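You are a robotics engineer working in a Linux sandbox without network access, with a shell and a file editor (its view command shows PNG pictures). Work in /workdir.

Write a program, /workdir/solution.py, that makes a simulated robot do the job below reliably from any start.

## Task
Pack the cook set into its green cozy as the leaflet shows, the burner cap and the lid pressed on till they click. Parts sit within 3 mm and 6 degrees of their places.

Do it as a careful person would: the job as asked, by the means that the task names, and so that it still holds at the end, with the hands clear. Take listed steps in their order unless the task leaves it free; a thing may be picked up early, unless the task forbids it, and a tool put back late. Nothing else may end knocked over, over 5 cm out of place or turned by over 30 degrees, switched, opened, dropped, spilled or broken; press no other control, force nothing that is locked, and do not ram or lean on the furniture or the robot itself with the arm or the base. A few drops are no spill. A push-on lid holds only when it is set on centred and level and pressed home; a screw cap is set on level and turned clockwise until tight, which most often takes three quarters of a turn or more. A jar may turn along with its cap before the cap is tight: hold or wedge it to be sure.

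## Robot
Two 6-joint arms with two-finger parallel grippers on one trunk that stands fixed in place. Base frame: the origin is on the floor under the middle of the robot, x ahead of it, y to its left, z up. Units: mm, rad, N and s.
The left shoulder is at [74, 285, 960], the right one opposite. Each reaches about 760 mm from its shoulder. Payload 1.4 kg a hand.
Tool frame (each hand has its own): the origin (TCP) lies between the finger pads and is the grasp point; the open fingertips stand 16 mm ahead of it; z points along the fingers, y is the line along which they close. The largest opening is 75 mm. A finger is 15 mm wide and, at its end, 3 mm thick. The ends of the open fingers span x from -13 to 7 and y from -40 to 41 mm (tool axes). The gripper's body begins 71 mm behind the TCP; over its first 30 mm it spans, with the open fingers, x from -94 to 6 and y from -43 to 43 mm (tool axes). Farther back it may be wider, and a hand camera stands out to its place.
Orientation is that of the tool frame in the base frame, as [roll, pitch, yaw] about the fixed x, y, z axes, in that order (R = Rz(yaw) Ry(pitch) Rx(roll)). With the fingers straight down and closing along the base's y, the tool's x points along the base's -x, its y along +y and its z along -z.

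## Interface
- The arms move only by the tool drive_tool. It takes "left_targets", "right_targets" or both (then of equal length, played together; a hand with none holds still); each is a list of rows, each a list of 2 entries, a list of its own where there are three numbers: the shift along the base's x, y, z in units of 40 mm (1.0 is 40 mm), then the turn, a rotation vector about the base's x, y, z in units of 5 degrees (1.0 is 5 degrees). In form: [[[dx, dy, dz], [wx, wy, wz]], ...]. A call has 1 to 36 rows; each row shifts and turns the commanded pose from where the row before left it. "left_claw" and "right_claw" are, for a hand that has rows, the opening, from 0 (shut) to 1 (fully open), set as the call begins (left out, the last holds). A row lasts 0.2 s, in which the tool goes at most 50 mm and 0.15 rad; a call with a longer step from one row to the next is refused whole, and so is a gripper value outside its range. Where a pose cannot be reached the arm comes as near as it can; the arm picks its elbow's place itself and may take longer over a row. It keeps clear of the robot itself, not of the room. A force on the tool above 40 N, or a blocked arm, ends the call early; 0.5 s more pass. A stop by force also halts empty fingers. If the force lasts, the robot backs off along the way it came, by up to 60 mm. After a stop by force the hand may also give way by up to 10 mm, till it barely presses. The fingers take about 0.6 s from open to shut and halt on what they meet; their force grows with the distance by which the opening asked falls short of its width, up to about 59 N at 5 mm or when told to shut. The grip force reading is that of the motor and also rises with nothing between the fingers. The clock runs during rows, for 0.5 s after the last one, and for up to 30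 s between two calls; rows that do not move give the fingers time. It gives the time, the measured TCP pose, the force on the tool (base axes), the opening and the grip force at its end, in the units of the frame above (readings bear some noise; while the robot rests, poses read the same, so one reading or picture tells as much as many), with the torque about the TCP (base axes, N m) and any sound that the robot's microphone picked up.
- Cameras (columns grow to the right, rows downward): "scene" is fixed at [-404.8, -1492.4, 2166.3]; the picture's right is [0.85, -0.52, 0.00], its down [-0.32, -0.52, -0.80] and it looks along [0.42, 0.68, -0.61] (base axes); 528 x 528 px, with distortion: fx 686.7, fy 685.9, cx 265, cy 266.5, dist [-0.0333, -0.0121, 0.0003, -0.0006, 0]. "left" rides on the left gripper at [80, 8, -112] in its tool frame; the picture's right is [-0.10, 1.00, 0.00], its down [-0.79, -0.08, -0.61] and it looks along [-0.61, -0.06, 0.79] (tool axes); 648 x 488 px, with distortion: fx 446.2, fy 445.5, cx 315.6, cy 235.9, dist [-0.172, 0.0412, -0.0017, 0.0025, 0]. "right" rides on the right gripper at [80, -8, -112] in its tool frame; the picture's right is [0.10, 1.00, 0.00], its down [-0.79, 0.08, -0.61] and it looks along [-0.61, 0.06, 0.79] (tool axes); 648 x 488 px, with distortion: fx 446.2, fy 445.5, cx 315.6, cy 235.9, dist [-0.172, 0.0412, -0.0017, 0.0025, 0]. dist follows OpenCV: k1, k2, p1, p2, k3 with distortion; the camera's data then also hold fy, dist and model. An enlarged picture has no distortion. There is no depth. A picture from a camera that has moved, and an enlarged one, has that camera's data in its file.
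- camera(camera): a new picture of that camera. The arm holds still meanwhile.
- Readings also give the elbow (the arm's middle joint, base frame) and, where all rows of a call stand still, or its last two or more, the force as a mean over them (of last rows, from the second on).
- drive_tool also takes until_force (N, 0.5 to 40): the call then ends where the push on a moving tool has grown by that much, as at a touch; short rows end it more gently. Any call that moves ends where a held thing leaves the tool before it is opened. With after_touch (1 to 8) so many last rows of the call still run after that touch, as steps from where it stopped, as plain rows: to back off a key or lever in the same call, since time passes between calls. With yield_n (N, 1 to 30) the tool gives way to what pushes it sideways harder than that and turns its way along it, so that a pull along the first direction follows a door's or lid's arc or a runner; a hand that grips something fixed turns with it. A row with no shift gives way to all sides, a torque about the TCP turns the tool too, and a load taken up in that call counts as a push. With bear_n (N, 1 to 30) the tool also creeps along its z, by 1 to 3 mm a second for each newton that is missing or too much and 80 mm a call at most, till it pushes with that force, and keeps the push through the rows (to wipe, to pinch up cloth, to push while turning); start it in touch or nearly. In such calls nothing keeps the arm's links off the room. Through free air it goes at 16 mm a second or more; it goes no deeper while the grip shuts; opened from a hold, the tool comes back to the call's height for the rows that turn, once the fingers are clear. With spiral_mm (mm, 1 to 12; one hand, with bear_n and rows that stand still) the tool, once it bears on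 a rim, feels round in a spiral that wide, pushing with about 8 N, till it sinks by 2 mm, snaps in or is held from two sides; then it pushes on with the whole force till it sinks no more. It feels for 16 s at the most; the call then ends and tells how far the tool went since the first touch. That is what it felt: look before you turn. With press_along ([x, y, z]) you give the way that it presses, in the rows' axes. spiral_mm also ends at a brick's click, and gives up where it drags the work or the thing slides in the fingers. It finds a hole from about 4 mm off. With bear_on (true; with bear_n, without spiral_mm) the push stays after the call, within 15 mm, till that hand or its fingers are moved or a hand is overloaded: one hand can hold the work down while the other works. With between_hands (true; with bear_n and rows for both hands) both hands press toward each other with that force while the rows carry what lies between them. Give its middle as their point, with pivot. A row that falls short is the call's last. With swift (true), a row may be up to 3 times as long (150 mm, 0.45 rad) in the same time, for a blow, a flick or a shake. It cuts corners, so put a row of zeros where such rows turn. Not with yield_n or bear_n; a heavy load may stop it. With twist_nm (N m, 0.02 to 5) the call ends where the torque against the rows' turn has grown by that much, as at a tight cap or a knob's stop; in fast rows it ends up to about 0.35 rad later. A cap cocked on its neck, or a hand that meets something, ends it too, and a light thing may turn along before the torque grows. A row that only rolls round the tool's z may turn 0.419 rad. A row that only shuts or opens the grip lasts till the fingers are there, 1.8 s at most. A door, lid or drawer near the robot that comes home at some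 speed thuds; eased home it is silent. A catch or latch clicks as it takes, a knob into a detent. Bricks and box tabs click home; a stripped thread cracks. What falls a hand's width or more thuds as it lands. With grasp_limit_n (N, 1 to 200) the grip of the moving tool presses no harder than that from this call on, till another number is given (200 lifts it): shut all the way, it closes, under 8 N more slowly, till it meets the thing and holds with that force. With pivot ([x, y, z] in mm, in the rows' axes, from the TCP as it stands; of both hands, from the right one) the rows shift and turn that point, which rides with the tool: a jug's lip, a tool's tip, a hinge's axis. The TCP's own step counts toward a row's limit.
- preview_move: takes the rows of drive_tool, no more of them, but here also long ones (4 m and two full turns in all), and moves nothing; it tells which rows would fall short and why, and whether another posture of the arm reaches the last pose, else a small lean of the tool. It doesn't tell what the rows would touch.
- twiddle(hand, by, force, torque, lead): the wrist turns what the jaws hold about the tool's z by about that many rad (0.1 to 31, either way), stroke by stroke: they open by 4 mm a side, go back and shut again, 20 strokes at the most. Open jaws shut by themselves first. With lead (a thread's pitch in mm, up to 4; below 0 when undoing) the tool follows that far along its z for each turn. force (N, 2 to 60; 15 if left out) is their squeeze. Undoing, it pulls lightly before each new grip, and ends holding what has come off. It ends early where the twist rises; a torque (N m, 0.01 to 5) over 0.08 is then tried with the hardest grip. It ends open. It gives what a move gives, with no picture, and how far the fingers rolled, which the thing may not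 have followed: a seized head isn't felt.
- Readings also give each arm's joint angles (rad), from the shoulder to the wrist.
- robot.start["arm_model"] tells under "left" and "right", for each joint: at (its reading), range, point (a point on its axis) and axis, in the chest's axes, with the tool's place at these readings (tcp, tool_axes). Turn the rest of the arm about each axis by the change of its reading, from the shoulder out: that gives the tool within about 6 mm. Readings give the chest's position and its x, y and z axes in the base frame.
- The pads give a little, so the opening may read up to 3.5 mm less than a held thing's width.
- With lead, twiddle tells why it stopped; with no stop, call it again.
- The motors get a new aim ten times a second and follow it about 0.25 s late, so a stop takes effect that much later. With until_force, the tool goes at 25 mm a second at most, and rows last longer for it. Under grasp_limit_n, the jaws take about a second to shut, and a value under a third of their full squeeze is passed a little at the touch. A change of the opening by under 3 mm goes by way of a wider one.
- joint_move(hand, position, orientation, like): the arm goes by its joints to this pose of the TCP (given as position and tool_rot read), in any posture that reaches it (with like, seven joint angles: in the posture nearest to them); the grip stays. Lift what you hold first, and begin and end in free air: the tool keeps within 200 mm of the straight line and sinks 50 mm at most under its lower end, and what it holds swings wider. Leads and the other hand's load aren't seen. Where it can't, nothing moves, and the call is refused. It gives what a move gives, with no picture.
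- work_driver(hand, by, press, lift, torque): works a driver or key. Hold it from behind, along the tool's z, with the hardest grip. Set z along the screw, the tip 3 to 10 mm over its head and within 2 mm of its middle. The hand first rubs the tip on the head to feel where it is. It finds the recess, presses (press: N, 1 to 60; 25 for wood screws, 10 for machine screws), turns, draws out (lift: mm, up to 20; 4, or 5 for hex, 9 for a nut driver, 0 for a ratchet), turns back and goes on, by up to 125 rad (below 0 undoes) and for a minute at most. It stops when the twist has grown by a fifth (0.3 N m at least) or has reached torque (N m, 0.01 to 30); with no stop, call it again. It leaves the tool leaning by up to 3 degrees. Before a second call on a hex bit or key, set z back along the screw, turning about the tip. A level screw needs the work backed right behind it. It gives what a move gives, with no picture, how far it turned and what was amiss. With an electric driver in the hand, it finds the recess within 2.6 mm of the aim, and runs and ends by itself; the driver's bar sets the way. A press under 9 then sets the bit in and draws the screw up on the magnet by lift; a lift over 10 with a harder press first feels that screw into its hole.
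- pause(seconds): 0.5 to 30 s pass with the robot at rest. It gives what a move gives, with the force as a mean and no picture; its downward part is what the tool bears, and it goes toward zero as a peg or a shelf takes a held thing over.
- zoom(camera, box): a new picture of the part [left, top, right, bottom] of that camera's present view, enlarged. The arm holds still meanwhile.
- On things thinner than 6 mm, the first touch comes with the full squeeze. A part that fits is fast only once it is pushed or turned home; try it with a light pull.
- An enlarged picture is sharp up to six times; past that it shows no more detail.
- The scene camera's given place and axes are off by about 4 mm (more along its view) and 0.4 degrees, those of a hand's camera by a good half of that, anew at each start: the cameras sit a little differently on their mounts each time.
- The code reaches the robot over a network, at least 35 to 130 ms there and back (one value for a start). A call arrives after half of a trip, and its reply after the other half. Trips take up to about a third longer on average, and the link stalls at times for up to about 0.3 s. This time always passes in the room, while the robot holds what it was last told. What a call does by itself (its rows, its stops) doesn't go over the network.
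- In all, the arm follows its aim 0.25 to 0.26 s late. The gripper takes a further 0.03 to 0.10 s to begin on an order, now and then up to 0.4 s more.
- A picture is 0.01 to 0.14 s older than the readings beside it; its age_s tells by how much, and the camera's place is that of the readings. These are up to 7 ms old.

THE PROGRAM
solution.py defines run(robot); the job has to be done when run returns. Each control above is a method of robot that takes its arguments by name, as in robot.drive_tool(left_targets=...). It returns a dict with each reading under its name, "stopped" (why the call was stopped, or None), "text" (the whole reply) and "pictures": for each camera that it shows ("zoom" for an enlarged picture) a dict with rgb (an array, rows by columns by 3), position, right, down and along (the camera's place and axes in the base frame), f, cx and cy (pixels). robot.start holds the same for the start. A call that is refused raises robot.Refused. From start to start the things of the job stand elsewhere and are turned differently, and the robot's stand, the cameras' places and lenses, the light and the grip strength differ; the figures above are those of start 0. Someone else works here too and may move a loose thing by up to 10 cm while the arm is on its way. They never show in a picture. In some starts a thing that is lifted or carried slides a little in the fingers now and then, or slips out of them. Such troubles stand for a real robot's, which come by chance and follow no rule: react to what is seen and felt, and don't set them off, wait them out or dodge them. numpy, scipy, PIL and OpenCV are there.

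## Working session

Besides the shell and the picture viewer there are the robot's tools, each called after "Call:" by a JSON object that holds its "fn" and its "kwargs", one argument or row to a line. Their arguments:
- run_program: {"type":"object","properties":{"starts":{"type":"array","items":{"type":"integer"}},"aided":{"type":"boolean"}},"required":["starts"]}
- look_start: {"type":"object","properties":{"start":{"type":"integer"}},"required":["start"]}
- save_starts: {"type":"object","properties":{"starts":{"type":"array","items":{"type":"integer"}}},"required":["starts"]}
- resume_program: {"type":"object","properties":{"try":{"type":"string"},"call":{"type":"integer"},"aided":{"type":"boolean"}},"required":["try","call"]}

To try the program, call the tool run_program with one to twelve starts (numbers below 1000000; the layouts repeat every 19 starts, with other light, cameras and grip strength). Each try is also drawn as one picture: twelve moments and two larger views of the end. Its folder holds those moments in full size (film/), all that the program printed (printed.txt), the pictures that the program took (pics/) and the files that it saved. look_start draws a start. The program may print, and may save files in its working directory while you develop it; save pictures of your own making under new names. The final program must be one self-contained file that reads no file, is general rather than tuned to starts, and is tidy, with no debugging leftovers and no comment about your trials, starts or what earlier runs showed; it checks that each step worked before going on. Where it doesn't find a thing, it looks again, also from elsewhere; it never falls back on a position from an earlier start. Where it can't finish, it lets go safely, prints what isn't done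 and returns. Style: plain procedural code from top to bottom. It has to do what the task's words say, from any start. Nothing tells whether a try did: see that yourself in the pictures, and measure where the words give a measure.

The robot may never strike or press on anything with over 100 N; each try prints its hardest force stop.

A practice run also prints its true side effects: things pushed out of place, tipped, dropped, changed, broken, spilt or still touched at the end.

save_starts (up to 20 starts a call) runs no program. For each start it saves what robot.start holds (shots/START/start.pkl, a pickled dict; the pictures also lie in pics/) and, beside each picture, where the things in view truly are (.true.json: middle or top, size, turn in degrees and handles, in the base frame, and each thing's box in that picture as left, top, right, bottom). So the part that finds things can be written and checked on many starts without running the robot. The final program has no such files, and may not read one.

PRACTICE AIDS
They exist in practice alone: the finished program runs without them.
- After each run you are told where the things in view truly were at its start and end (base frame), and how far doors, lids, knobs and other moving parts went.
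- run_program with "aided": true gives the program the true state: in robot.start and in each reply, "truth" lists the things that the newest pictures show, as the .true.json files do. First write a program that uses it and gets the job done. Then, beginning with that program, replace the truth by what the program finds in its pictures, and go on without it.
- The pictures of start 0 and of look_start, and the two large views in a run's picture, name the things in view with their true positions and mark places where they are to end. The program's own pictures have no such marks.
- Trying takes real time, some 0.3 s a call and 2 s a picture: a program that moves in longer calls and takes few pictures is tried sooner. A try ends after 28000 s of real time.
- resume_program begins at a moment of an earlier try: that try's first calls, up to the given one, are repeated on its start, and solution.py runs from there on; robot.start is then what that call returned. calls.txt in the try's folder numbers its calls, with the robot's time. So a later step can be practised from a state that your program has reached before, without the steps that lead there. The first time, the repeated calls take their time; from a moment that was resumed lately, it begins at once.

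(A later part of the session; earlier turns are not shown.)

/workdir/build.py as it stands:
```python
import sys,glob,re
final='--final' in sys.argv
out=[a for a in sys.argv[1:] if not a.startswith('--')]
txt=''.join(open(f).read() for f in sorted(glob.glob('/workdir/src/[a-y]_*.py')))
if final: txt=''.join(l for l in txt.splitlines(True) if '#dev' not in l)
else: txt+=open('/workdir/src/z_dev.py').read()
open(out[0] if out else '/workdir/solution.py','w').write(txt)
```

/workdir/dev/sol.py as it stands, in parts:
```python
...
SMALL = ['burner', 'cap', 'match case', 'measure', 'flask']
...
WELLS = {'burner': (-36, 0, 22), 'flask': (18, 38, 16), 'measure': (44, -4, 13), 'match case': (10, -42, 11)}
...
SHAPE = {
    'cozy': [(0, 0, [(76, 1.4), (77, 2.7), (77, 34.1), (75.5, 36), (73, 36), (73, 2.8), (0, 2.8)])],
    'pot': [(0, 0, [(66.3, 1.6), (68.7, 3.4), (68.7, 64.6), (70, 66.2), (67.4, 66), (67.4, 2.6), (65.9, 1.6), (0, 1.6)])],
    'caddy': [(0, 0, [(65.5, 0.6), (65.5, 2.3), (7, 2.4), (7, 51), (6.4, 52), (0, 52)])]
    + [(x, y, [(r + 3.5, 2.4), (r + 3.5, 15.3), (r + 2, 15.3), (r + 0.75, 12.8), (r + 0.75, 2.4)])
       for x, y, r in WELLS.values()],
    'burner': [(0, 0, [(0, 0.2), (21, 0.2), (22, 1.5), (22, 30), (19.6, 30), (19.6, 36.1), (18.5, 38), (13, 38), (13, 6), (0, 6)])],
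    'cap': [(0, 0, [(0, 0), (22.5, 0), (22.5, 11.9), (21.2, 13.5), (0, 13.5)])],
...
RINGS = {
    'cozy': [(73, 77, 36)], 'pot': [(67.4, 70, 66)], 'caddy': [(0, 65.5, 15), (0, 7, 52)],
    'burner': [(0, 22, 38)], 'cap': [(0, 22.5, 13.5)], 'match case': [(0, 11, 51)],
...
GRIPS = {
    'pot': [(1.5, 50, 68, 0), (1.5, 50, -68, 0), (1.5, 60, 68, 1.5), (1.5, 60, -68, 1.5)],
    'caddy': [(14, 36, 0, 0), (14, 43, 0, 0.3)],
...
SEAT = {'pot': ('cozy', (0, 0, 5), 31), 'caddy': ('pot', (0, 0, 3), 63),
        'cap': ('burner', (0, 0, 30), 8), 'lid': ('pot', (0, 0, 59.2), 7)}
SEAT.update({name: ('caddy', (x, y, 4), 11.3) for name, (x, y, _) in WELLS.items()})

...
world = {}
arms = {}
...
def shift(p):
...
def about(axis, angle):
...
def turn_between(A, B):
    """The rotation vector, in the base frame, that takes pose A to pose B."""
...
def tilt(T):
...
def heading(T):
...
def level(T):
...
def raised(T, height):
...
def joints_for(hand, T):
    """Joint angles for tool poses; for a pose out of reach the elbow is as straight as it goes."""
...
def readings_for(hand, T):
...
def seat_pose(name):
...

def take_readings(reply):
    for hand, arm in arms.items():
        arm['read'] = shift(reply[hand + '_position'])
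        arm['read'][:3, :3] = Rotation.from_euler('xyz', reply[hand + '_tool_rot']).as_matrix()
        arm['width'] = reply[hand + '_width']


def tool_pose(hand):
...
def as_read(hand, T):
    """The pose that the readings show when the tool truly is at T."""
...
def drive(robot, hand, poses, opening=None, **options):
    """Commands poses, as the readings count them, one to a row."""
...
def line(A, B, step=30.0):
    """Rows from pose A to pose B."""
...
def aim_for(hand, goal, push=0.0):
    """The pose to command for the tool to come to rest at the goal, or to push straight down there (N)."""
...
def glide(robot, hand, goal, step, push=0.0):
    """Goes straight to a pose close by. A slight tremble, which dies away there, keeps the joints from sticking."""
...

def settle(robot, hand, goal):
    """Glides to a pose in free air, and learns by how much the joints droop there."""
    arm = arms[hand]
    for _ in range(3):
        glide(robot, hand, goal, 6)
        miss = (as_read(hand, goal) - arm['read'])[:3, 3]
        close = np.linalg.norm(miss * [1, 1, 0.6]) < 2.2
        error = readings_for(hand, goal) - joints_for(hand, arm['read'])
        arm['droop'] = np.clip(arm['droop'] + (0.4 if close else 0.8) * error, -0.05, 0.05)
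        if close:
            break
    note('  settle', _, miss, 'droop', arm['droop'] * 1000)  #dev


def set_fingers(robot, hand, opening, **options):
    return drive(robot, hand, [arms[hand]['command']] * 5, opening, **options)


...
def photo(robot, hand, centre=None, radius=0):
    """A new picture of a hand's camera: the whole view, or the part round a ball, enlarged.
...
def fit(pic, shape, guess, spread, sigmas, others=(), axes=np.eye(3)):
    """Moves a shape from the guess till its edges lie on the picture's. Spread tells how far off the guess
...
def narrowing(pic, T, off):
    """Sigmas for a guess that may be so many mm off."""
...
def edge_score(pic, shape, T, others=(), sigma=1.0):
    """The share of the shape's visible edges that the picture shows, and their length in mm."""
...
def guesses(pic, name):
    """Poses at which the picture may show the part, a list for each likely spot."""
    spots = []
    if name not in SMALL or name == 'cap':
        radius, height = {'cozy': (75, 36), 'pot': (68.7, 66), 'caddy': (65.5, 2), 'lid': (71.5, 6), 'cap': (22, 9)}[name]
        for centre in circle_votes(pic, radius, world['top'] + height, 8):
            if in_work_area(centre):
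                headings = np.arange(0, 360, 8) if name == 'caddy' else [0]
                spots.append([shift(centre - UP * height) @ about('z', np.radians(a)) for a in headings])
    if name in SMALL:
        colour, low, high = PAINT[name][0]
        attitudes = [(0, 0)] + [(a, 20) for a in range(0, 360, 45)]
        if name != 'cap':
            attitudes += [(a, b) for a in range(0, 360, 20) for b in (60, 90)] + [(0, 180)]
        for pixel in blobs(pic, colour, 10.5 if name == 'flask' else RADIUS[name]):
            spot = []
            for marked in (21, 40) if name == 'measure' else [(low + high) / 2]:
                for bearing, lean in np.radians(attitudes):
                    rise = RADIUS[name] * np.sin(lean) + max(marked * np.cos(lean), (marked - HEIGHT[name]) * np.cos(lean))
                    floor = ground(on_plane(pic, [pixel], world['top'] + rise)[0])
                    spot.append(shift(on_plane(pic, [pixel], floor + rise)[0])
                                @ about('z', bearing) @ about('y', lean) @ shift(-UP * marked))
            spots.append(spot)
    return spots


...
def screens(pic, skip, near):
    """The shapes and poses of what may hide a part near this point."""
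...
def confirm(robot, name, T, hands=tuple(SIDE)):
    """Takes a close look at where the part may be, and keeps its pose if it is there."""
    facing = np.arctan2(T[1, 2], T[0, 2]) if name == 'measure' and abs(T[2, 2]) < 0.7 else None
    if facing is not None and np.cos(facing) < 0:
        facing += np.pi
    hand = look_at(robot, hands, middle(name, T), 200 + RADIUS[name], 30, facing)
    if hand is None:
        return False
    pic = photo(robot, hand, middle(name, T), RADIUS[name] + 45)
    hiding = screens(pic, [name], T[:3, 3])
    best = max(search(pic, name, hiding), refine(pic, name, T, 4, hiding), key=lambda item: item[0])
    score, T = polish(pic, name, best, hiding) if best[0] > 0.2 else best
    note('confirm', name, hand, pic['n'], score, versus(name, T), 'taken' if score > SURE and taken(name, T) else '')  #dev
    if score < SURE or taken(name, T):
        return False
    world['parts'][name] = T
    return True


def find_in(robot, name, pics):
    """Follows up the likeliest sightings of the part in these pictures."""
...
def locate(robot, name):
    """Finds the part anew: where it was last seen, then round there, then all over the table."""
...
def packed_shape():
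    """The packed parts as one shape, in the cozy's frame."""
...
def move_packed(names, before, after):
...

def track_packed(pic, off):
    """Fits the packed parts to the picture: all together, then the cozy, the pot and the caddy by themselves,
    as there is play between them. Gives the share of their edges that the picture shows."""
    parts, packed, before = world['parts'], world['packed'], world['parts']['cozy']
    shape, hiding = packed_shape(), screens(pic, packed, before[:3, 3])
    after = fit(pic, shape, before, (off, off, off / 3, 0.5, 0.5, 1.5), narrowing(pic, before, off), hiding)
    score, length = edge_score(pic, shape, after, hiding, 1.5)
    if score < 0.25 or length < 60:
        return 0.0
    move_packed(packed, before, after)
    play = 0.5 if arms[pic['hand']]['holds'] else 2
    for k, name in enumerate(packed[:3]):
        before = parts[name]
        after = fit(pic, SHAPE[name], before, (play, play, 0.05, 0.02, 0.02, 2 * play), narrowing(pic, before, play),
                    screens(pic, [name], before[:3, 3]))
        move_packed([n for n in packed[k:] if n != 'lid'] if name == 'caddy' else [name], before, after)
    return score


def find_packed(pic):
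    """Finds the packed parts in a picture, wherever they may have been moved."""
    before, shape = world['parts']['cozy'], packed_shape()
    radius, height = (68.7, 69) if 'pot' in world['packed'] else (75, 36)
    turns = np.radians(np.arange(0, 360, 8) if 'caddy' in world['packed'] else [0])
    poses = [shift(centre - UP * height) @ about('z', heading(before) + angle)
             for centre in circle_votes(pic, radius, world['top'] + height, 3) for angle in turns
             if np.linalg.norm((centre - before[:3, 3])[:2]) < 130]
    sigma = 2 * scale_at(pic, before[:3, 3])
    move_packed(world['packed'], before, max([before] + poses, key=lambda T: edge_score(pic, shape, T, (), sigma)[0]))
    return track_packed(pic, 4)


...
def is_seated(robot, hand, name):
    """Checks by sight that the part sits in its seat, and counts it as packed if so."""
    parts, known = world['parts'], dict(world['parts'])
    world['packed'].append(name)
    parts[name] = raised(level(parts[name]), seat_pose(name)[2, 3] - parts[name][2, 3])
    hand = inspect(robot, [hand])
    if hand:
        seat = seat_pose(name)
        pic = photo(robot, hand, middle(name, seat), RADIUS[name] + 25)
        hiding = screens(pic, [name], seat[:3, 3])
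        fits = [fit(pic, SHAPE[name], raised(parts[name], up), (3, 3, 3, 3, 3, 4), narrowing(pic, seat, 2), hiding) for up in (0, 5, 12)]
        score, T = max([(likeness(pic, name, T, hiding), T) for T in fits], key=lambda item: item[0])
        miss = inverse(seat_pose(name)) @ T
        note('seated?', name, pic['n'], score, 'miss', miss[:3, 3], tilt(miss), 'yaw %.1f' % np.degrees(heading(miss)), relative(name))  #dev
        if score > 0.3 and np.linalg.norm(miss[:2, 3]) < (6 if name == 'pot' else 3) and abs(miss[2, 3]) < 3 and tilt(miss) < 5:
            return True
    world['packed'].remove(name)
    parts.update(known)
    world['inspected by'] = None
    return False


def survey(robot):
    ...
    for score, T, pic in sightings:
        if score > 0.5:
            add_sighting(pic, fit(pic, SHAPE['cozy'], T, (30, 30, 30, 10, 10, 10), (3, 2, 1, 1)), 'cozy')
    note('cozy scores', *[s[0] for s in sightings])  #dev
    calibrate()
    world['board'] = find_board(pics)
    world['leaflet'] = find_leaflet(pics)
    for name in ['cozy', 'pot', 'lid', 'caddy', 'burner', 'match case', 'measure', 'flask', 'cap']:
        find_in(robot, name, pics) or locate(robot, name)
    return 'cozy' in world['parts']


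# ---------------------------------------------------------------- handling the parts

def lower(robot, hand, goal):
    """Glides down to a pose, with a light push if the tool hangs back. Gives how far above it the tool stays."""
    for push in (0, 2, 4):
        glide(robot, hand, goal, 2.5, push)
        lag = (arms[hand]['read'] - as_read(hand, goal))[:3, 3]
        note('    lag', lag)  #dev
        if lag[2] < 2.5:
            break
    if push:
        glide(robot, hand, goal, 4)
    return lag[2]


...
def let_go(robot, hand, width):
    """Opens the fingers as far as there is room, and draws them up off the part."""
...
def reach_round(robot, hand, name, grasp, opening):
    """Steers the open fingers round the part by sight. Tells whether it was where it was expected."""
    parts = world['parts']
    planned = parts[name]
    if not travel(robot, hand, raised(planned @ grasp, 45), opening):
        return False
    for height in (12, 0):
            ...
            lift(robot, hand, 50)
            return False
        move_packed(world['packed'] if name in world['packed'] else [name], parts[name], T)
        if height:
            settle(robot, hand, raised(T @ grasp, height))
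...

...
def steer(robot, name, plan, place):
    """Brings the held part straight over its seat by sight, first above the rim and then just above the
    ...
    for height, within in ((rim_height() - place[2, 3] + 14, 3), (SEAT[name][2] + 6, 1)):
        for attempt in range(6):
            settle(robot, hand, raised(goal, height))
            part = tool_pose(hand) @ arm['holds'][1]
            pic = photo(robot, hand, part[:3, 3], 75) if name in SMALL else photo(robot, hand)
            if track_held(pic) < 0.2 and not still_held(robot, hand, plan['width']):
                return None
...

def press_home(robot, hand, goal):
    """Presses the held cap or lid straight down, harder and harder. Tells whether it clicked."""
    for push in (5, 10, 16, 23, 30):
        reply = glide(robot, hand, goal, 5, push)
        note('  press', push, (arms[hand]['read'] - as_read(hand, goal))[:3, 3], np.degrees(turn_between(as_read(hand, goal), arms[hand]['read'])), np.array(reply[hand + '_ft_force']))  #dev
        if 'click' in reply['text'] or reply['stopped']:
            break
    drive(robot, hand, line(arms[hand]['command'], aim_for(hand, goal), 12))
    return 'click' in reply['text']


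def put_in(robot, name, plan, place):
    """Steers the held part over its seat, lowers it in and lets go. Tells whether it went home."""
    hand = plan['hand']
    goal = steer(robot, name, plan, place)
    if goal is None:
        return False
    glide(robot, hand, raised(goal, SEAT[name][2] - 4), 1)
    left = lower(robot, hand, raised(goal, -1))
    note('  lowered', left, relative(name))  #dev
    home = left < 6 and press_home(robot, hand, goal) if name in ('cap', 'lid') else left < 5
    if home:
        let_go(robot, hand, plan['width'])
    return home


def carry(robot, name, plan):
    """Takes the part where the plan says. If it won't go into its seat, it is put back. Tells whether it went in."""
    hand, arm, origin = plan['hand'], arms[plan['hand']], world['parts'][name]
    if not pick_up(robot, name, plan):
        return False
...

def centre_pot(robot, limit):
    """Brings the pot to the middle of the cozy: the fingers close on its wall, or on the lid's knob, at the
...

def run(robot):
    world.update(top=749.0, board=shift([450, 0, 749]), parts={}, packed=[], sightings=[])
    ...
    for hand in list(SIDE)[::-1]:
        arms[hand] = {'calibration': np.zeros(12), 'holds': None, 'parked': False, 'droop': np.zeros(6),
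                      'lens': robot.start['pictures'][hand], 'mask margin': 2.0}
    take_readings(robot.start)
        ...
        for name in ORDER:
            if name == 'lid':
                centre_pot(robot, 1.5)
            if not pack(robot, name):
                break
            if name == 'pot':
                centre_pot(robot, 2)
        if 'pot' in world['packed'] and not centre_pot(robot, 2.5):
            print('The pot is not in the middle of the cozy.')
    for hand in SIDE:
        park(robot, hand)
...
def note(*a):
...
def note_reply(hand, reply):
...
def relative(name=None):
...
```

View /workdir/m.png

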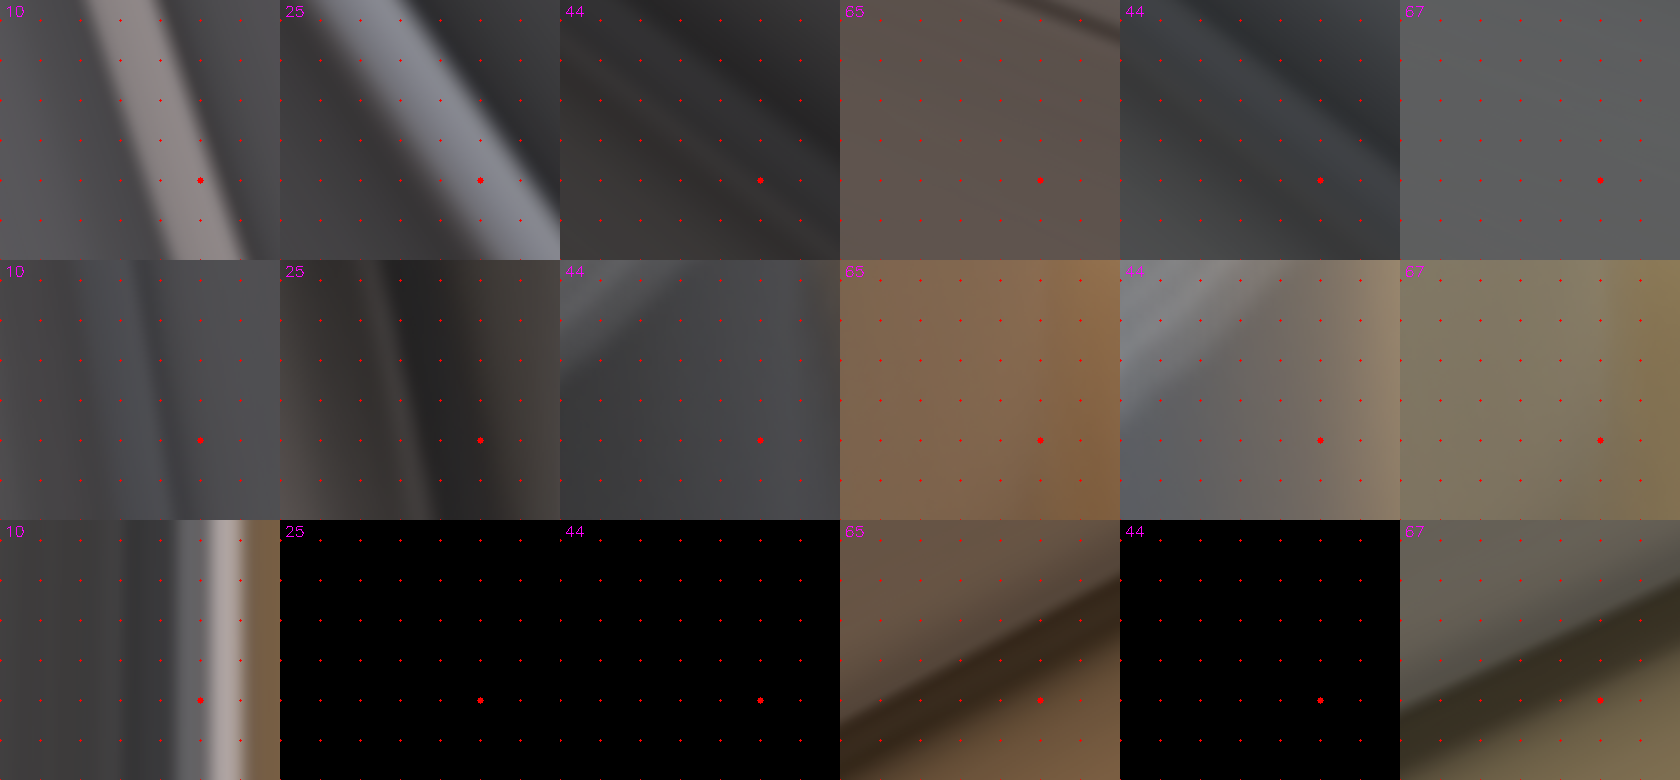

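```bash
cd /workdir && python3 - <<'EOF'
p='src/a_core.py'; s=open(p).read()
a=s.index("    'cozy': [(0, 0, [(76, 1.4)"); b=s.index("    'burner': [(0, 0, [(0, 0.2), (21")
s=s[:a]+"""    'cozy': [(0, 0, [(75.9, 0.4), (77, 2.5), (77, 34.1), (75.5, 36), (73, 36), (71, 33.5), (71, 5), (0, 5)])],
    'pot': [(0, 0, [(66.5, 0), (70, 4.1), (70, 64.3), (71.2, 65.4), (70, 66.3), (68.6, 65), (68.6, 6.2), (66, 3), (0, 3)])],
    'caddy': [(0, 0, [(65.5, 0.8), (65.5, 2.7), (64.2, 4), (7, 4), (7, 51), (6.2, 52), (0, 52)])]
    + [(x, y, [(r + 3.5, 4), (r + 3.5, 16), (r + 2, 16), (r + 0.5, 13.7), (r + 0.5, 4)]) for x, y, r in WELLS.values()],
"""+s[b:]
s=s.replace("'cozy': [(73, 77, 36)], 'pot': [(67.4, 70, 66)], 'caddy': [(0, 65.5, 15), (0, 7, 52)],","'cozy': [(71, 77, 36)], 'pot': [(68.6, 71, 66)], 'caddy': [(0, 65.5, 16), (0, 7, 52)],")
s=s.replace("'pot': [(1.5, 50, 68, 0), (1.5, 50, -68, 0), (1.5, 60, 68, 1.5), (1.5, 60, -68, 1.5)],","'pot': [(2.6, 50, 69.7, 0), (2.6, 50, -69.7, 0), (2.6, 60, 69.7, 1.5), (2.6, 60, -69.7, 1.5)],")
s=s.replace("(x, y, 4), 11.3)","(x, y, 4), 12)")
open(p,'w').write(s)
p='src/f_find.py'; s=open(p).read()
s=s.replace("'pot': (68.7, 66), 'caddy': (65.5, 2)","'pot': (70, 65), 'caddy': (65.5, 2)")
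open(p,'w').write(s)
p='src/g_track.py'; s=open(p).read()
s=s.replace("(68.7, 69) if","(70, 70) if")
open(p,'w').write(s)
EOF
python3 build.py dev/sol.py; OMP_NUM_THREADS=1 python3 dev/b1.py 2>&1 | grep -v "^caddy 1\|^cozy 1"; OMP_NUM_THREADS=1 python3 dev/j5.py; OMP_NUM_THREADS=1 python3 dev/j4.py
```

```text
/workdir/dev/b1.py:30: RuntimeWarning: invalid value encountered in sqrt
  r=least_squares(res,np.zeros(2*N+2*len(objs)+6*len(views)),loss='soft_l1',f_scale=2); sd=np.sqrt(np.diag(np.linalg.inv(r.jac.T@r.jac)))
cozy       n 13 scale % -0.21 +- 0.08  middle dz 0.44 +- 0.72
pot        n 8 scale % -0.02 +- 0.08  middle dz -0.02 +- 0.75
caddy      n 12 scale % 0.03 +- 0.07  middle dz -0.22 +- 0.72
burner     n 8 scale % -0.52 +- 0.13  middle dz 0.10 +- 0.73
cap        n 7 scale % -0.76 +- 0.15  middle dz -0.13 +- 0.73
match case n 6 scale % -1.05 +- 0.17  middle dz 0.01 +- 0.73
measure    n 7 scale % -0.50 +- 0.14  middle dz -0.19 +- 0.73
flask      n 5 scale % -0.19 +- 0.17  middle dz 0.02 +- 0.74
lid        n 1 scale % 0.00 +- 3.00  middle dz -0.00 +- 2.00
lid 154 [-0. -0. -0.] along -0.0 [-0. -0.] slant 20 s 0.88
pot 121 [ 0.03 -0.04 -0.01] along -0.4 [ 0.04 -0.01] slant 10 s 0.79
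pot 151 [ 0.04 -0.08 -0.04] along -0.5 [0.05 0.01] slant 23 s 0.73
pot 122 [ 0.01 -0.04  0.01] along -0.2 [0.06 0.12] slant 28 s 0.80
pot 153 [-0.01  0.19 -0.07] along 0.5 [ 0.27 -0.05] slant 49 s 0.79
pot 123 [ 0.   -0.01  0.01] along 0.2 [ 0.06 -0.1 ] slant 49 s 0.76
pot 128 [0.01 0.01 0.01] along 0.3 [0.08 0.04] slant 56 s 0.81
pot 129 [-0.07  0.06  0.07] along 0.5 [0.02 0.  ] slant 68 s 0.81
pot 159 [-0.01  0.   -0.01] along -0.3 [ 0.05 -0.03] slant 71 s 0.82
017_start15 37 joint tilt [-0.1  0.2  0. ] cozy [ 0.1 -0.   0.7] [ 0.  -0.2 -0. ] pot [-0.8  0.   0.7] [-0.   0.5  0. ]
017_start15 42 joint tilt [-0.1  0.  -0. ] cozy [ 0.1 -0.1  0.6] [ 0.1 -0.4 -0. ] pot [-0.3  0.1  0.3] [-0.1  0.2  0. ]
017_start15 49 joint tilt [-0. -0. -0.] cozy [0.1 0.1 0.4] [ 0.  -0.3  0. ] pot [-0.4 -0.1  0.4] [-0.   0.1  0. ]
017_start15 53 joint tilt [-0.2  0.2 -0. ] cozy [0.2 0.1 0.3] [-0.2 -0.3 -0. ] pot [-0.6 -0.1  0.6] [-0.2  0.5  0. ]
017_start15 56 joint tilt [-0.1 -0.1 -0. ] cozy [-0.   0.   0.8] [ 0.1 -0.4 -0. ] pot [-0.5  0.   0.5] [-0.   0.2  0. ]
017_start15 81 joint tilt [ 0.1 -3.7 -0. ] cozy [ 1.3 -0.2  3.2] [-1.2 -6.5  0. ] pot [-8.7 -0.3  8.8] [ 0.   0.5 -0. ]
017_start12 33 joint tilt [-0.1  0.1  0. ] cozy [0.2 0.3 0.3] [-0.2 -0.4 -0. ] pot [-0.2 -0.3  0.3] [-0.2  0.2  0. ]
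017_start15 caddy anchor [array([479.6, -20.6, 750.3]), array([479.5, -21.6, 755.4])]
60 | [-0.5 -0.5  1.7] 0.82 | [0.5 0.1 1.7] 0.87 | [0.5 0.1 1.7] 0.89 | [0.1 0.1 1.7] 0.87 | [0.4 0.1 1.6] 0.88
61 | [-0.8 -1.1  1.2] 0.79 | [ 0.3 -0.2  1.2] 0.88 | [ 0.3 -0.2  1.2] 0.91 | [-0.2 -0.3  1.2] 0.88 | [ 0.2 -0.2  1.1] 0.89
62 | [-0.3  0.7  1.9] 0.66 | [ 0.4 -0.3  1.7] 0.87 | [ 0.4 -0.3  1.8] 0.86 | [ 0.2 -0.3  1.8] 0.87 | [ 0.2 -0.2  0.9] 0.89
63 | [ 0.2 -0.8  0.9] 0.81 | [ 1.  -0.6  0.8] 0.86 | [ 1.  -0.6  0.9] 0.88 | [ 0.8 -0.6  0.8] 0.86 | [ 1.  -0.6  0.7] 0.87
64 | [-0.5 -0.4  0.9] 0.77 | [ 0.5 -0.4  0.8] 0.84 | [ 0.5 -0.4  0.8] 0.85 | [ 0.1 -0.5  0.8] 0.83 | [ 0.3 -0.4  0.4] 0.86
017_start15 caddy anchor [array([508.7,  -4.3, 751.4]), array([509.5,  -3.8, 756.4])]
85 | [-0.7  2.2 -0.2] 0.54 | [ 0.5 -0.  -0.1] 0.79 | [ 0.6 -0.  -0.1] 0.80 | [ 0.2  0.1 -0.1] 0.79 | [ 0.5 -0.1  0.8] 0.85
86 | [-1.1  1.9 -0.6] 0.49 | [-0.2  0.1 -0.4] 0.76 | [-0.2  0.1 -0.4] 0.77 | [-0.6  0.2 -0.4] 0.77 | [-0.   0.3  0.8] 0.84
87 | [-1.1  1.7  0.3] 0.47 | [ 0.1 -0.5  0.5] 0.81 | [ 0.1 -0.5  0.5] 0.81 | [-0.1 -0.5  0.5] 0.80 | [-0.  -0.4  1.1] 0.83
88 | [-1.3  1.9 -0.3] 0.53 | [-0.1  0.2 -0. ] 0.78 | [-0.1  0.2 -0.1] 0.79 | [-0.3  0.2 -0.1] 0.77 | [-0.2  0.2  1. ] 0.84
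017_start12 caddy anchor [array([451. ,  85.8, 753.6]), array([450.8,  86.3, 758.6])]
41 | [-2.6 -0.2  1.6] 0.69 | [0.  0.  1.5] 0.85 | [ 0.  -0.   1.5] 0.85 | [-2.4  0.4  1.5] 0.71 | [-0.  -0.   1.1] 0.85
42 | [-3.4  0.3  1.1] 0.66 | [0.2 1.  1.1] 0.84 | [0.2 0.9 1.1] 0.84 | [-3.3  0.4  1.1] 0.66 | [0.2 0.9 0.7] 0.85
43 | [-2.6 -0.6  1.4] 0.68 | [ 0.1 -0.3  1.3] 0.81 | [ 0.1 -0.2  1.3] 0.82 | [-2.4 -1.4  1.5] 0.71 | [-1.7 -1.3  3.7] 0.77
44 | [-2.4  0.   1.7] 0.68 | [0.7 0.4 1.6] 0.81 | [0.7 0.4 1.6] 0.81 | [-1.8  0.4  1.8] 0.68 | [ 0.2 -0.   3.3] 0.73
017_start15 pot anchor [array([494. , -22.4, 751.6])]
30 | [-2.9  0.2  1.4] 0.46 | [-2.9 -0.9  1.4] 0.77 | [-2.2 -1.1  1.4] 0.77 | [-2.8 -0.9  1.4] 0.78 | [-2.4 -1.   1.4] 0.80
31 | [-3.5  1.6  1.4] 0.44 | [-2.5 -0.3  1.4] 0.75 | [-2.6 -0.3  1.4] 0.76 | [-3.3 -0.2  1.4] 0.72 | [-2.5 -0.3  1.3] 0.75
32 | [-1.7  1.4  0.3] 0.42 | [-1.  -0.5  0.3] 0.76 | [-1.1 -0.5  0.3] 0.80 | [-1.5 -0.4  0.3] 0.77 | [-0.7 -0.6 -0.2] 0.80
33 | [-2.5  0.6  1.2] 0.41 | [-2.  -1.   1.2] 0.73 | [-2.2 -1.   1.2] 0.76 | [-2.4 -0.9  1.2] 0.76 | [-1.8 -1.   0.7] 0.76
34 | [-3.4  0.5  2.2] 0.46 | [-2.8 -1.1  2.2] 0.76 | [-2.9 -1.   2.2] 0.77 | [-3.3 -0.9  2.2] 0.75 | [-2.8 -1.1  2. ] 0.77
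35 | [-3.6  1.1  1.6] 0.39 | [-2.6 -1.1  1.6] 0.76 | [-2.7 -1.   1.6] 0.80 | [-3.4 -0.8  1.7] 0.79 | [-2.6 -1.1  1.5] 0.80
36 | [-2.5  0.8  0.7] 0.42 | [-1.9 -0.4  0.7] 0.76 | [-1.9 -0.4  0.7] 0.79 | [-2.4 -0.3  0.7] 0.76 | [-1.9 -0.4  0.5] 0.77
017_start12 pot anchor [array([447. ,  83.5, 753.6])]
31 | [-1.1 -0.5  0.4] 0.59 | [-1.8 -1.   0.4] 0.73 | [-1.9 -1.   0.4] 0.75 | [-1.2 -1.1  0.4] 0.75 | [-1.3 -1.1 -0.4] 0.76
32 | [-1.1 -1.1 -0.3] 0.74 | [-1.8 -1.1 -0.3] 0.76 | [-1.9 -1.1 -0.3] 0.76 | [-1.3 -1.2 -0.3] 0.77 | [-0.8 -1.3 -1.6] 0.74
```

```bash
cd /workdir && python3 - <<'EOF'
p='src/g_track.py'; s=open(p).read()
a=s.index("def track_packed"); b=s.index("def find_packed")
s=s[:a]+'''def track_packed(pic, off):
    """Fits the packed parts, which stand level, to the picture: all together, then by the pot alone, then the
    caddy, which has play in the pot. Gives the share of their edges that the picture shows."""
    parts, packed, before = world['parts'], world['packed'], world['parts']['cozy']
    shape, hiding = packed_shape(), screens(pic, packed, before[:3, 3])
    holds = arms[pic['hand']]['holds']
    rise = 0.05 if holds and holds[0] not in SMALL else off / 3
    after = level(fit(pic, shape, before, (off, off, rise, 0.01, 0.01, 1.5), narrowing(pic, before, off), hiding))
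    score, length = edge_score(pic, shape, after, hiding, 1.5)
    if score < 0.45 or length < 60:
        return 0.0
    move_packed(packed, before, after)
    for name, play, along in (('pot', 0.7, packed), ('caddy', 1.5, [n for n in packed[2:] if n != 'lid'])):
        if name in packed:
            before = parts[name]
            after = fit(pic, SHAPE[name], before, (play, play, 0.05, 0.01, 0.01, 2 * play), narrowing(pic, before, play),
                        screens(pic, [name], before[:3, 3]))
            move_packed(along, before, level(after))
    return score


'''+s[b:]
s=s.replace("""    parts[name] = raised(level(parts[name]), seat_pose(name)[2, 3] - parts[name][2, 3])
""","""    parts[name] = shift(seat_pose(name)[:3, 3]) @ about('z', heading(parts[name]))
""")
s=s.replace("(3, 3, 3, 3, 3, 4), narrowing(pic, seat, 2), hiding) for up in (0, 5, 12)]","(1, 1, 2, 3, 3, 4), narrowing(pic, seat, 1.5), hiding)\n                for up in (0, 5, 12)]")
s=s.replace("np.linalg.norm(miss[:2, 3]) < (6 if name == 'pot' else 3) and abs(miss[2, 3]) < 3 and tilt(miss) < 5","np.linalg.norm(miss[:2, 3]) < 3 and abs(miss[2, 3]) < 3.5 and tilt(miss) < 5")
s=s.replace("""        find_in(robot, name, pics) or locate(robot, name)
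    return 'cozy' in world['parts']""","""        find_in(robot, name, pics) or locate(robot, name)
    if 'cozy' in world['parts']:
        world['parts']['cozy'] = level(world['parts']['cozy'])
    return 'cozy' in world['parts']""")
open(p,'w').write(s)

p='src/c_move.py'; s=open(p).read()
s=s.replace("""        take_readings(reply)
        note_reply(hand, reply)  #dev
""","""        take_readings(reply)
        arm['heard'] += str(reply.get('heard', ''))
        note_reply(hand, reply)  #dev
""")
a=s.index("def settle"); b=s.index("def set_fingers")
s=s[:a]+'''def learn_droop(hand, goal):
    """Learns from the tool's rest near the goal by how much the joints droop there. Tells whether it is close."""
    arm = arms[hand]
    miss = (as_read(hand, goal) - arm['read'])[:3, 3]
    close = np.linalg.norm(miss * [1, 1, 0.6]) < 2.2
    error = readings_for(hand, goal) - joints_for(hand, arm['read'])
    arm['droop'] = np.clip(arm['droop'] + (0.4 if close else 0.8) * error, -0.05, 0.05)
    note('  settle', miss, 'droop', arm['droop'] * 1000)  #dev
    return close


def settle(robot, hand, goal):
    """Glides to a pose in free air, again if it comes to rest off it."""
    for _ in range(3):
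        glide(robot, hand, goal, 6)
        if learn_droop(hand, goal):
            break


'''+s[b:]
open(p,'w').write(s)

p='src/h_act.py'; s=open(p).read()
a=s.index("def centre_pot"); b=s.index("def run(robot)")
s=s[:a]+s[b:]
s=s.replace("""            if name == 'lid':
                centre_pot(robot, 1.5)
""","").replace("""            if name == 'pot':
                centre_pot(robot, 2)
        if 'pot' in world['packed'] and not centre_pot(robot, 2.5):
            print('The pot is not in the middle of the cozy.')
""","")
s=s.replace("'droop': np.zeros(6),\n","'droop': np.zeros(6), 'heard': '',\n")
s=s.replace("def lower(robot, hand, goal):","def lower(robot, hand, goal, step=2.5):").replace("glide(robot, hand, goal, 2.5, push)","glide(robot, hand, goal, step, push)")
s=s.replace("""        move_packed(world['packed'] if name in world['packed'] else [name], parts[name], T)
""","""        parts[name] = T
""")
s=s.replace("""        for attempt in range(6):
            settle(robot, hand, raised(goal, height))
            part = tool_pose(hand) @ arm['holds'][1]
            pic = photo(robot, hand, part[:3, 3], 75) if name in SMALL else photo(robot, hand)
""","""        for attempt in range(7):
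            glide(robot, hand, raised(goal, height), 6)
            part = tool_pose(hand) @ arm['holds'][1]
            pic = photo(robot, hand, part[:3, 3], 75) if name in SMALL else photo(robot, hand)
            learn_droop(hand, raised(goal, height))
""")
a=s.index("def press_home"); b=s.index("def carry")
s=s[:a]+'''def press_home(robot, hand, goal):
    """Presses the held cap or lid straight down, harder and harder. Tells whether it was heard to click."""
    arm = arms[hand]
    for push in (6, 11, 16, 21, 26):
        if 'snap' in arm['heard'] or glide(robot, hand, goal, 5, push)['stopped']:
            break
        note('  press', push, (arms[hand]['read'] - as_read(hand, goal))[:3, 3], np.degrees(turn_between(as_read(hand, goal), arms[hand]['read'])))  #dev
    drive(robot, hand, line(arm['command'], aim_for(hand, goal), 12))
    return 'snap' in arm['heard']


def put_in(robot, name, plan, place):
    """Steers the held part over its seat, eases it in, lowers it and lets go. Tells whether it went home."""
    hand = plan['hand']
    goal = steer(robot, name, plan, place)
    if goal is None:
        return False
    arms[hand]['heard'] = ''
    home = lower(robot, hand, raised(goal, max(SEAT[name][2] - 8, 0)), 1) < 5
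    note('  entered', home, relative(name))  #dev
    if name in ('cap', 'lid'):
        home = home and press_home(robot, hand, goal)
    else:
        home = home and lower(robot, hand, raised(goal, -1)) < 5
    if home:
        let_go(robot, hand, plan['width'])
    return home


'''+s[b:]
s=s.replace("""            return True
        if not arm['holds'] or not still_held""","""            return True
        world['inspected by'] = None
        if not arm['holds'] or not still_held""")
open(p,'w').write(s)
EOF
python3 build.py; python3 build.py dev/sol.py; python3 -c "import solution"
```

```text
(no output)
```

Call:
{"fn": "run_program", "kwargs": {
  "starts": [15,12],
  "aided": true
}}

```text
start 15: the program ran to its end; ended at 800 s after 374 calls; force stops 0; side effects: none; picture: runs/020_start15/film.png
truly, at the start (base frame, mm): wide camp pot middle [374.0, 228.0, 782.0], turned -159.0 degrees; orange caddy middle [370.0, -188.0, 775.0], turned -98.0 degrees; brass spirit burner middle [593.0, -347.0, 768.0], turned -6.0 degrees; small fuel flask middle [612.0, -176.0, 774.0], turned 4.0 degrees; blue fuel measure middle [425.0, -337.0, 770.0], turned -149.0 degrees; yellow match case middle [444.0, -383.0, 774.0], turned -173.0 degrees; black burner cap middle [514.0, -242.0, 756.0], turned 180.0 degrees; wide camp pot lid middle [574.0, 300.0, 761.0], turned -73.0 degrees; cook set board middle [479.0, -20.0, 744.0], turned -90.0 degrees; green pot cozy middle [504.0, -20.0, 767.0], turned -90.0 degrees
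truly, at the end (base frame, mm): wide camp pot middle [507.0, -22.0, 787.0], turned 106.0 degrees; orange caddy middle [509.0, -21.0, 783.0], turned -91.0 degrees; brass spirit burner middle [510.0, 15.0, 780.0], turned 108.0 degrees; small fuel flask middle [612.0, -176.0, 774.0], turned 4.0 degrees; blue fuel measure middle [425.0, -337.0, 770.0], turned -149.0 degrees; yellow match case middle [444.0, -383.0, 774.0], turned -173.0 degrees; black burner cap middle [510.0, 15.0, 798.0], turned -62.0 degrees; wide camp pot lid middle [574.0, 300.0, 761.0], turned -73.0 degrees
Not packed: cap, match case, measure, flask, lid

start 12: the program ran to its end; ended at 537 s after 237 calls; force stops 0; side effects: none; picture: runs/020_start12/film.png
truly, at the start (base frame, mm): wide camp pot middle [330.0, 255.0, 782.0], turned 84.0 degrees; orange caddy middle [380.0, -136.0, 775.0], turned 97.0 degrees; brass spirit burner middle [519.0, -50.0, 768.0], turned -90.0 degrees; small fuel flask middle [415.0, -276.0, 774.0], turned 107.0 degrees; blue fuel measure middle [330.0, -279.0, 770.0], turned 102.0 degrees; yellow match case middle [534.0, -111.0, 774.0], turned 125.0 degrees; black burner cap middle [520.0, -279.0, 756.0], turned 35.0 degrees; wide camp pot lid middle [535.0, 423.0, 761.0], turned 79.0 degrees; green pot cozy middle [454.0, 80.0, 767.0], turned -90.0 degrees; cook set board middle [429.0, 80.0, 744.0], turned -90.0 degrees; cook set leaflet middle [721.0, 56.0, 873.0], turned -93.0 degrees
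truly, at the end (base frame, mm): wide camp pot middle [457.0, 79.0, 787.0], turned -3.0 degrees; orange caddy middle [458.0, 79.0, 783.0], turned -91.0 degrees; brass spirit burner middle [458.0, 115.0, 780.0], turned -34.0 degrees; small fuel flask middle [415.0, -276.0, 774.0], turned 107.0 degrees; blue fuel measure middle [330.0, -279.0, 770.0], turned 102.0 degrees; yellow match case middle [534.0, -111.0, 774.0], turned 125.0 degrees; black burner cap middle [458.0, 115.0, 798.0], turned 144.0 degrees; wide camp pot lid middle [535.0, 423.0, 761.0], turned 79.0 degrees; cook set board middle [429.0, 80.0, 744.0], turned -90.0 degrees; teal pack towel middle [465.0, -662.0, 761.0]; green pot cozy middle [456.0, 80.0, 767.0], turned -90.0 degrees
Not packed: cap, match case, measure, flask, lid
```

```bash
cd /workdir && grep -v "held\|settle\|approach" runs/020_start12/log.txt | cut -c1-200 | sed -n '14,140p'
```

```text
  192 PLAN pot left True g1 lean 20 cost 0.4 (pick 0.2 put 0.2)
  200 inspect left 27 0.79 TRUE pot-cozy [-124.0 175.0]
  211     lag [0.8 0.3 -0.2]
  212   grip width 3.00 off [0.9 0.5 -0.5]
  214   heading 0.00 0.21
  222   steer 31 0.80 h 45.00 miss [-5.1 2.7 -4.1] 1.14 TRUE pot-cozy [-4.0 1.0]
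  225   steer 32 0.77 h 45.00 miss [-0.2 -1.4 -1.8] 0.17 TRUE pot-cozy [1.0 -3.0]
  229   steer 33 0.75 h 37 miss [-0.2 0.3 -0.7] 0.12 TRUE pot-cozy [1.0 -1.0]
  234     lag [-0.9 -0.0 0.3]
  234   entered True TRUE pot-cozy [0.0 -1.0]
  238     lag [0.1 0.6 2.3]
  248 inspect left 34 0.85 TRUE pot-cozy [1.0 0.0] est [0.0 0.0]
  248 seated? pot 35 0.72 miss [-0.4 -0.1 0.2] 0.49 yaw -89.9 TRUE pot-cozy [1.0 0.0] est [0.0 0.0]
  252 confirm caddy left 36 0.83 [-4.6 0.0 5.3] tilt 1.0/0 yaw 97.4/98 
  252 PLAN caddy left True g0 lean 25 cost 0.9 (pick 0.5 put 0.4)
  274     lag [-0.5 0.3 -1.3]
  276   grip width 12.80 off [-0.0 0.0 1.0]
  278   heading 0.00 0.36
  289   steer 41 0.81 h 77.30 miss [0.7 1.2 -1.8] 0.42 TRUE [0.0 1.0 75.1] t1
  292   steer 42 0.85 h 69 miss [-2.3 0.9 -3.7] 0.49 TRUE [-3.0 1.0 65.1] t1
  296   steer 43 0.83 h 69 miss [-0.0 -0.2 -0.5] 0.09 TRUE [-1.0 0.0 68.1] t1
  302     lag [0.4 0.5 0.1]
  302   entered True TRUE [0.0 0.0 55.1] t1
  309     lag [1.3 -0.5 3.1]
  312     lag [1.0 -0.6 2.1]
  326 inspect left 44 0.76 TRUE pot-cozy [1.0 0.0] est [0.0 0.0]
  326 seated? caddy 45 0.78 miss [0.8 1.6 0.1] 0.48 yaw 0.4 TRUE [2.0 0.0 0.1] t0
  336 confirm burner right 46 0.78 [-5.1 4.7 0.1] tilt 0.1/0 
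  336 PLAN burner right True g1 lean 35 cost 1.5 (pick 1.0 put 0.5)
  345 inspect right 48 0.84 TRUE pot-cozy [1.0 0.0] est [0.0 0.0]
  355     lag [-0.8 0.6 0.7]
  357   grip width 42.50 off [-0.2 0.5 0.6]
  358   heading 355.00 0.44
  365   steer 52 0.85 h 73.27 miss [-1.2 -2.2 -3.2] 0.61 TRUE [-2.0 -2.0 70.0] t1
  370   steer 53 0.80 h 18 miss [-0.6 -0.8 0.7] 0.34 TRUE [-1.0 -1.0 19.0] t0
  374   steer 54 0.85 h 18 miss [-0.7 -0.6 -1.7] 0.11 TRUE [-1.0 -1.0 16.0] t0
  380     lag [0.2 -0.8 -0.1]
  380   entered True TRUE [0.0 0.0 4.0] t0
  383     lag [0.2 -0.2 1.1]
  394 inspect right 55 0.84 TRUE pot-cozy [1.0 0.0] est [0.0 0.0]
  394 seated? burner 56 0.74 miss [0.2 0.2 0.3] 0.18 yaw 135.3 TRUE [0.4 0.0 0.0] t0
  399 confirm cap right 57 0.86 [-4.0 2.2 -1.2] tilt 0.4/0 
  399 PLAN cap right True g1 lean 30 cost 6.4 (pick 4.3 put 2.1)
  418 confirm cap right 61 0.86 [-4.7 4.5 -1.7] tilt 0.9/0 
  418 moved? lid 0.44 [94.5 -396.8 -7.3] tilt 0.4/5
  425 confirm lid right 63 0.09 [9.9 -531.6 0.4] tilt 15.4/5 
  425 PLAN cap right False g1 lean 0 cost 10.2 (pick 2.3 put 0.4)
  437     lag [-1.7 1.2 -1.7]
  440   grip width 43.80 off [-0.6 -0.6 -0.4]
  441   heading 10.00 0.34
  467 confirm cap right 68 0.88 [-4.3 1.3 0.7] tilt 0.1/0 
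  467 PLAN cap left True g1 lean 0 cost 2.6 (pick 1.0 put 1.7)
  480 inspect left 70 0.79 TRUE pot-cozy [1.0 0.0] est [0.0 0.0]
  493     lag [-0.0 1.3 -1.7]
  495   grip width 43.80 off [-1.0 0.5 -1.2]
  496   heading 0.00 1.72
  502   steer 74 0.82 h 42.92 miss [-1.2 -0.8 0.4] 0.16 TRUE [-1.0 0.0 45.2] t1
  506   steer 75 0.79 h 14 miss [0.6 0.6 -0.1] 0.05 TRUE [0.0 1.0 16.2] t1
  512     lag [-0.9 1.0 0.1]
  512   entered True TRUE [0.0 0.0 2.2] t1
  516   press 6 [-2.3 1.4 -2.3] [0.1 0.6 -0.2]
  518 REPLY left None {'heard': 'snap'}
  518   press 11 [-2.9 1.5 -4.2] [0.2 0.6 -0.1]
  532 inspect left 76 0.78 TRUE pot-cozy [1.0 -1.0] est [0.0 0.0]
  532 seated? cap 77 0.11 miss [0.9 -0.3 -1.3] 0.08 yaw 91.2 TRUE [0.0 0.0 0.2] t0
```

```bash
cd /workdir && grep -v "held\|settle\|approach" runs/020_start15/log.txt | cut -c1-200 | sed -n '14,140p'
```

```text
  190 inspect left 26 0.83 TRUE pot-cozy [-130.0 248.0]
  201     lag [-0.4 0.1 -0.7]
  203   grip width 2.90 off [-0.3 -0.5 -0.5]
  204   heading 355.00 0.28
  212   steer 30 0.87 h 45.00 miss [-7.9 3.4 -7.3] 1.38 TRUE pot-cozy [-7.0 2.0]
  216   steer 31 0.76 h 45.00 miss [-2.0 1.3 -2.1] 0.48 TRUE pot-cozy [-1.0 -1.0]
  219   steer 32 0.76 h 37 miss [0.3 0.3 -0.7] 0.15 TRUE pot-cozy [1.0 -1.0]
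  225     lag [0.5 -0.4 -2.3]
  225   entered True TRUE pot-cozy [-1.0 0.0]
  229     lag [2.0 -2.4 2.5]
  239 inspect left 33 0.81 TRUE pot-cozy [1.0 -1.0] est [0.0 0.0]
  239 seated? pot 34 0.68 miss [-0.2 0.1 -0.1] 0.44 yaw -84.9 TRUE pot-cozy [1.0 -1.0] est [0.0 0.0]
  247 confirm caddy right 35 0.85 [-8.7 -0.6 1.3] tilt 0.5/0 yaw -98.4/-98 
  247 moved? match case 0.54 [2.7 -15.4 -16.2] tilt 26.5/0
  261 confirm match case right 37 0.72 [-7.1 -3.6 -1.2] tilt 0.7/0 
  261 PLAN caddy right True g0 lean 20 cost 0.5 (pick 0.2 put 0.3)
  270 inspect right 38 0.81 TRUE pot-cozy [1.0 -1.0] est [0.0 0.0]
  280     lag [-0.1 0.3 -0.7]
  281   grip width 13.00 off [-0.6 -0.4 -0.6]
  283   heading 0.00 0.25
  290   steer 42 0.86 h 77.30 miss [-3.0 -0.9 -2.7] 0.38 TRUE [-2.0 0.0 75.1] t1
  293   steer 43 0.87 h 77.30 miss [-0.7 -0.3 -0.1] 0.24 TRUE [0.0 0.0 77.1] t1
  297   steer 44 0.83 h 69 miss [-1.0 -1.3 -0.1] 0.37 TRUE [0.0 -1.0 69.1] t1
  301   steer 45 0.81 h 69 miss [-0.4 -1.2 -3.0] 0.21 TRUE [0.0 -1.0 66.1] t1
  304   steer 46 0.87 h 69 miss [0.7 0.7 2.5] 0.21 TRUE [1.0 1.0 71.1] t0
  311     lag [1.7 -0.1 2.3]
  311   entered True TRUE [1.0 2.0 57.1] t0
  318     lag [1.0 1.0 2.5]
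  328 inspect right 47 0.76 TRUE pot-cozy [1.0 0.0] est [0.0 0.0]
  328 seated? caddy 48 0.85 miss [-0.6 1.4 0.2] 0.27 yaw 0.0 TRUE [1.0 0.0 0.1] t0
  333 confirm burner right 49 0.74 [-7.5 -3.9 -2.5] tilt 0.4/0 
  333 PLAN burner right True g1 lean 35 cost 1.2 (pick 0.8 put 0.4)
  348     lag [0.2 0.3 -0.3]
  350   grip width 42.70 off [-0.3 -0.2 -0.3]
  351   heading 0.00 0.48
  360   steer 54 0.81 h 73.28 miss [-3.2 -5.3 -2.3] 0.90 TRUE [-2.0 -3.0 71.0] t2
  364   steer 55 0.84 h 73.28 miss [-1.1 -1.5 -0.3] 0.18 TRUE [0.0 1.0 73.0] t1
  369   steer 56 0.80 h 18 miss [0.9 2.6 1.2] 0.16 TRUE [1.0 3.0 19.0] t1
  372   steer 57 0.78 h 18 miss [-1.5 -1.3 -3.4] 0.39 TRUE [-1.0 -1.0 15.0] t1
  375   steer 58 0.81 h 18 miss [0.8 1.3 2.4] 0.30 TRUE [1.0 1.0 20.0] t1
  382     lag [1.8 2.0 2.6]
  387     lag [-1.0 -1.1 -3.7]
  390   entered True TRUE [1.0 0.0 6.0] t1
  393     lag [1.5 1.5 3.2]
  396     lag [1.1 1.0 0.9]
  410 inspect right 59 0.78 TRUE pot-cozy [1.0 0.0] est [0.0 0.0]
  410 seated? burner 60 0.69 miss [-0.8 0.2 -0.1] 0.17 yaw -160.2 TRUE [0.4 1.0 0.0] t0
  415 confirm cap right 61 0.90 [-8.5 -2.8 -2.3] tilt 0.7/0 
  415 PLAN cap right True g1 lean 25 cost 5.8 (pick 3.7 put 2.1)
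  432     lag [-1.3 0.5 0.0]
  434   grip width 43.60 off [-0.9 0.9 0.9]
  435   heading 0.00 1.80
  444   steer 66 0.87 h 43.09 miss [-3.4 -3.1 -2.8] 0.29 TRUE [-4.0 -4.0 41.2] t1
  447   steer 67 0.86 h 43.09 miss [-1.5 -0.4 -0.2] 0.25 TRUE [-2.0 -1.0 44.2] t1
  452   steer 68 0.85 h 14 miss [1.1 0.8 1.1] 0.19 TRUE [0.0 0.0 16.2] t1
  455   steer 69 0.86 h 14 miss [2.0 -0.4 2.9] 0.40 TRUE [2.0 -1.0 18.2] t1
  459   steer 70 0.86 h 14 miss [1.3 2.7 2.1] 0.23 TRUE [1.0 2.0 17.2] t1
  462   steer 71 0.86 h 14 miss [-1.9 -1.2 -1.7] 0.31 TRUE [-2.0 -2.0 13.2] t2
  465   steer 72 0.86 h 14 miss [2.4 -1.4 1.9] 0.57 TRUE [2.0 -3.0 17.2] t1
  468   steer 73 0.86 h 14 miss [-2.0 0.6 -1.6] 0.46 TRUE [-3.0 0.0 14.2] t2
  474     lag [1.8 1.2 1.3]
  474   entered True TRUE [1.0 0.0 2.2] t1
  478   press 6 [-0.1 0.7 -1.9] [0.4 0.0 0.2]
  482 REPLY right None {'heard': 'snap'}
  482   press 11 [0.6 -0.2 -3.7] [0.2 0.4 0.2]
  494 inspect right 74 0.83 TRUE pot-cozy [1.0 0.0] est [0.0 0.0]
  494 seated? cap 75 0.22 miss [0.4 -0.9 -0.9] 0.23 yaw 167.0 TRUE [0.0 0.0 0.2] t0
  499 confirm cap right 76 0.12 [-6.3 -0.5 -1.5] tilt 44.8/0 
  517 confirm cap left 78 0.05 [47.7 -78.8 -36.1] tilt 31.8/0 
  547 confirm cap right 83 0.00 [70.6 -31.7 -26.7] tilt 106.6/0 
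  551 confirm cap right 84 0.27 [-255.2 53.1 -34.3] tilt 89.8/0 
  557 confirm cap right 85 0.11 [51.6 -24.7 -39.8] tilt 51.7/0 
  588 confirm cap left 90 0.03 [49.7 -69.2 -34.1] tilt 33.5/0 
  591 confirm cap left 91 0.00 no truth 
  595 confirm cap left 92 0.10 [190.4 34.3 -57.3] tilt 0.8/0 
  683 confirm cap right 105 0.13 [-6.6 1.0 0.0] tilt 0.4/0 
  692 confirm cap left 106 0.05 [28.9 -33.7 -32.0] tilt 14.3/0 
  696 confirm cap left 107 0.13 [16.2 -27.0 -20.0] tilt 28.0/0 
  781 confirm cap left 120 0.00 [3.1 -10.2 -7.5] tilt 29.8/0 
  786 confirm cap left 121 0.09 [-213.0 237.3 -42.9] tilt 17.4/0 
  794 confirm cap right 122 0.00 no truth 
```

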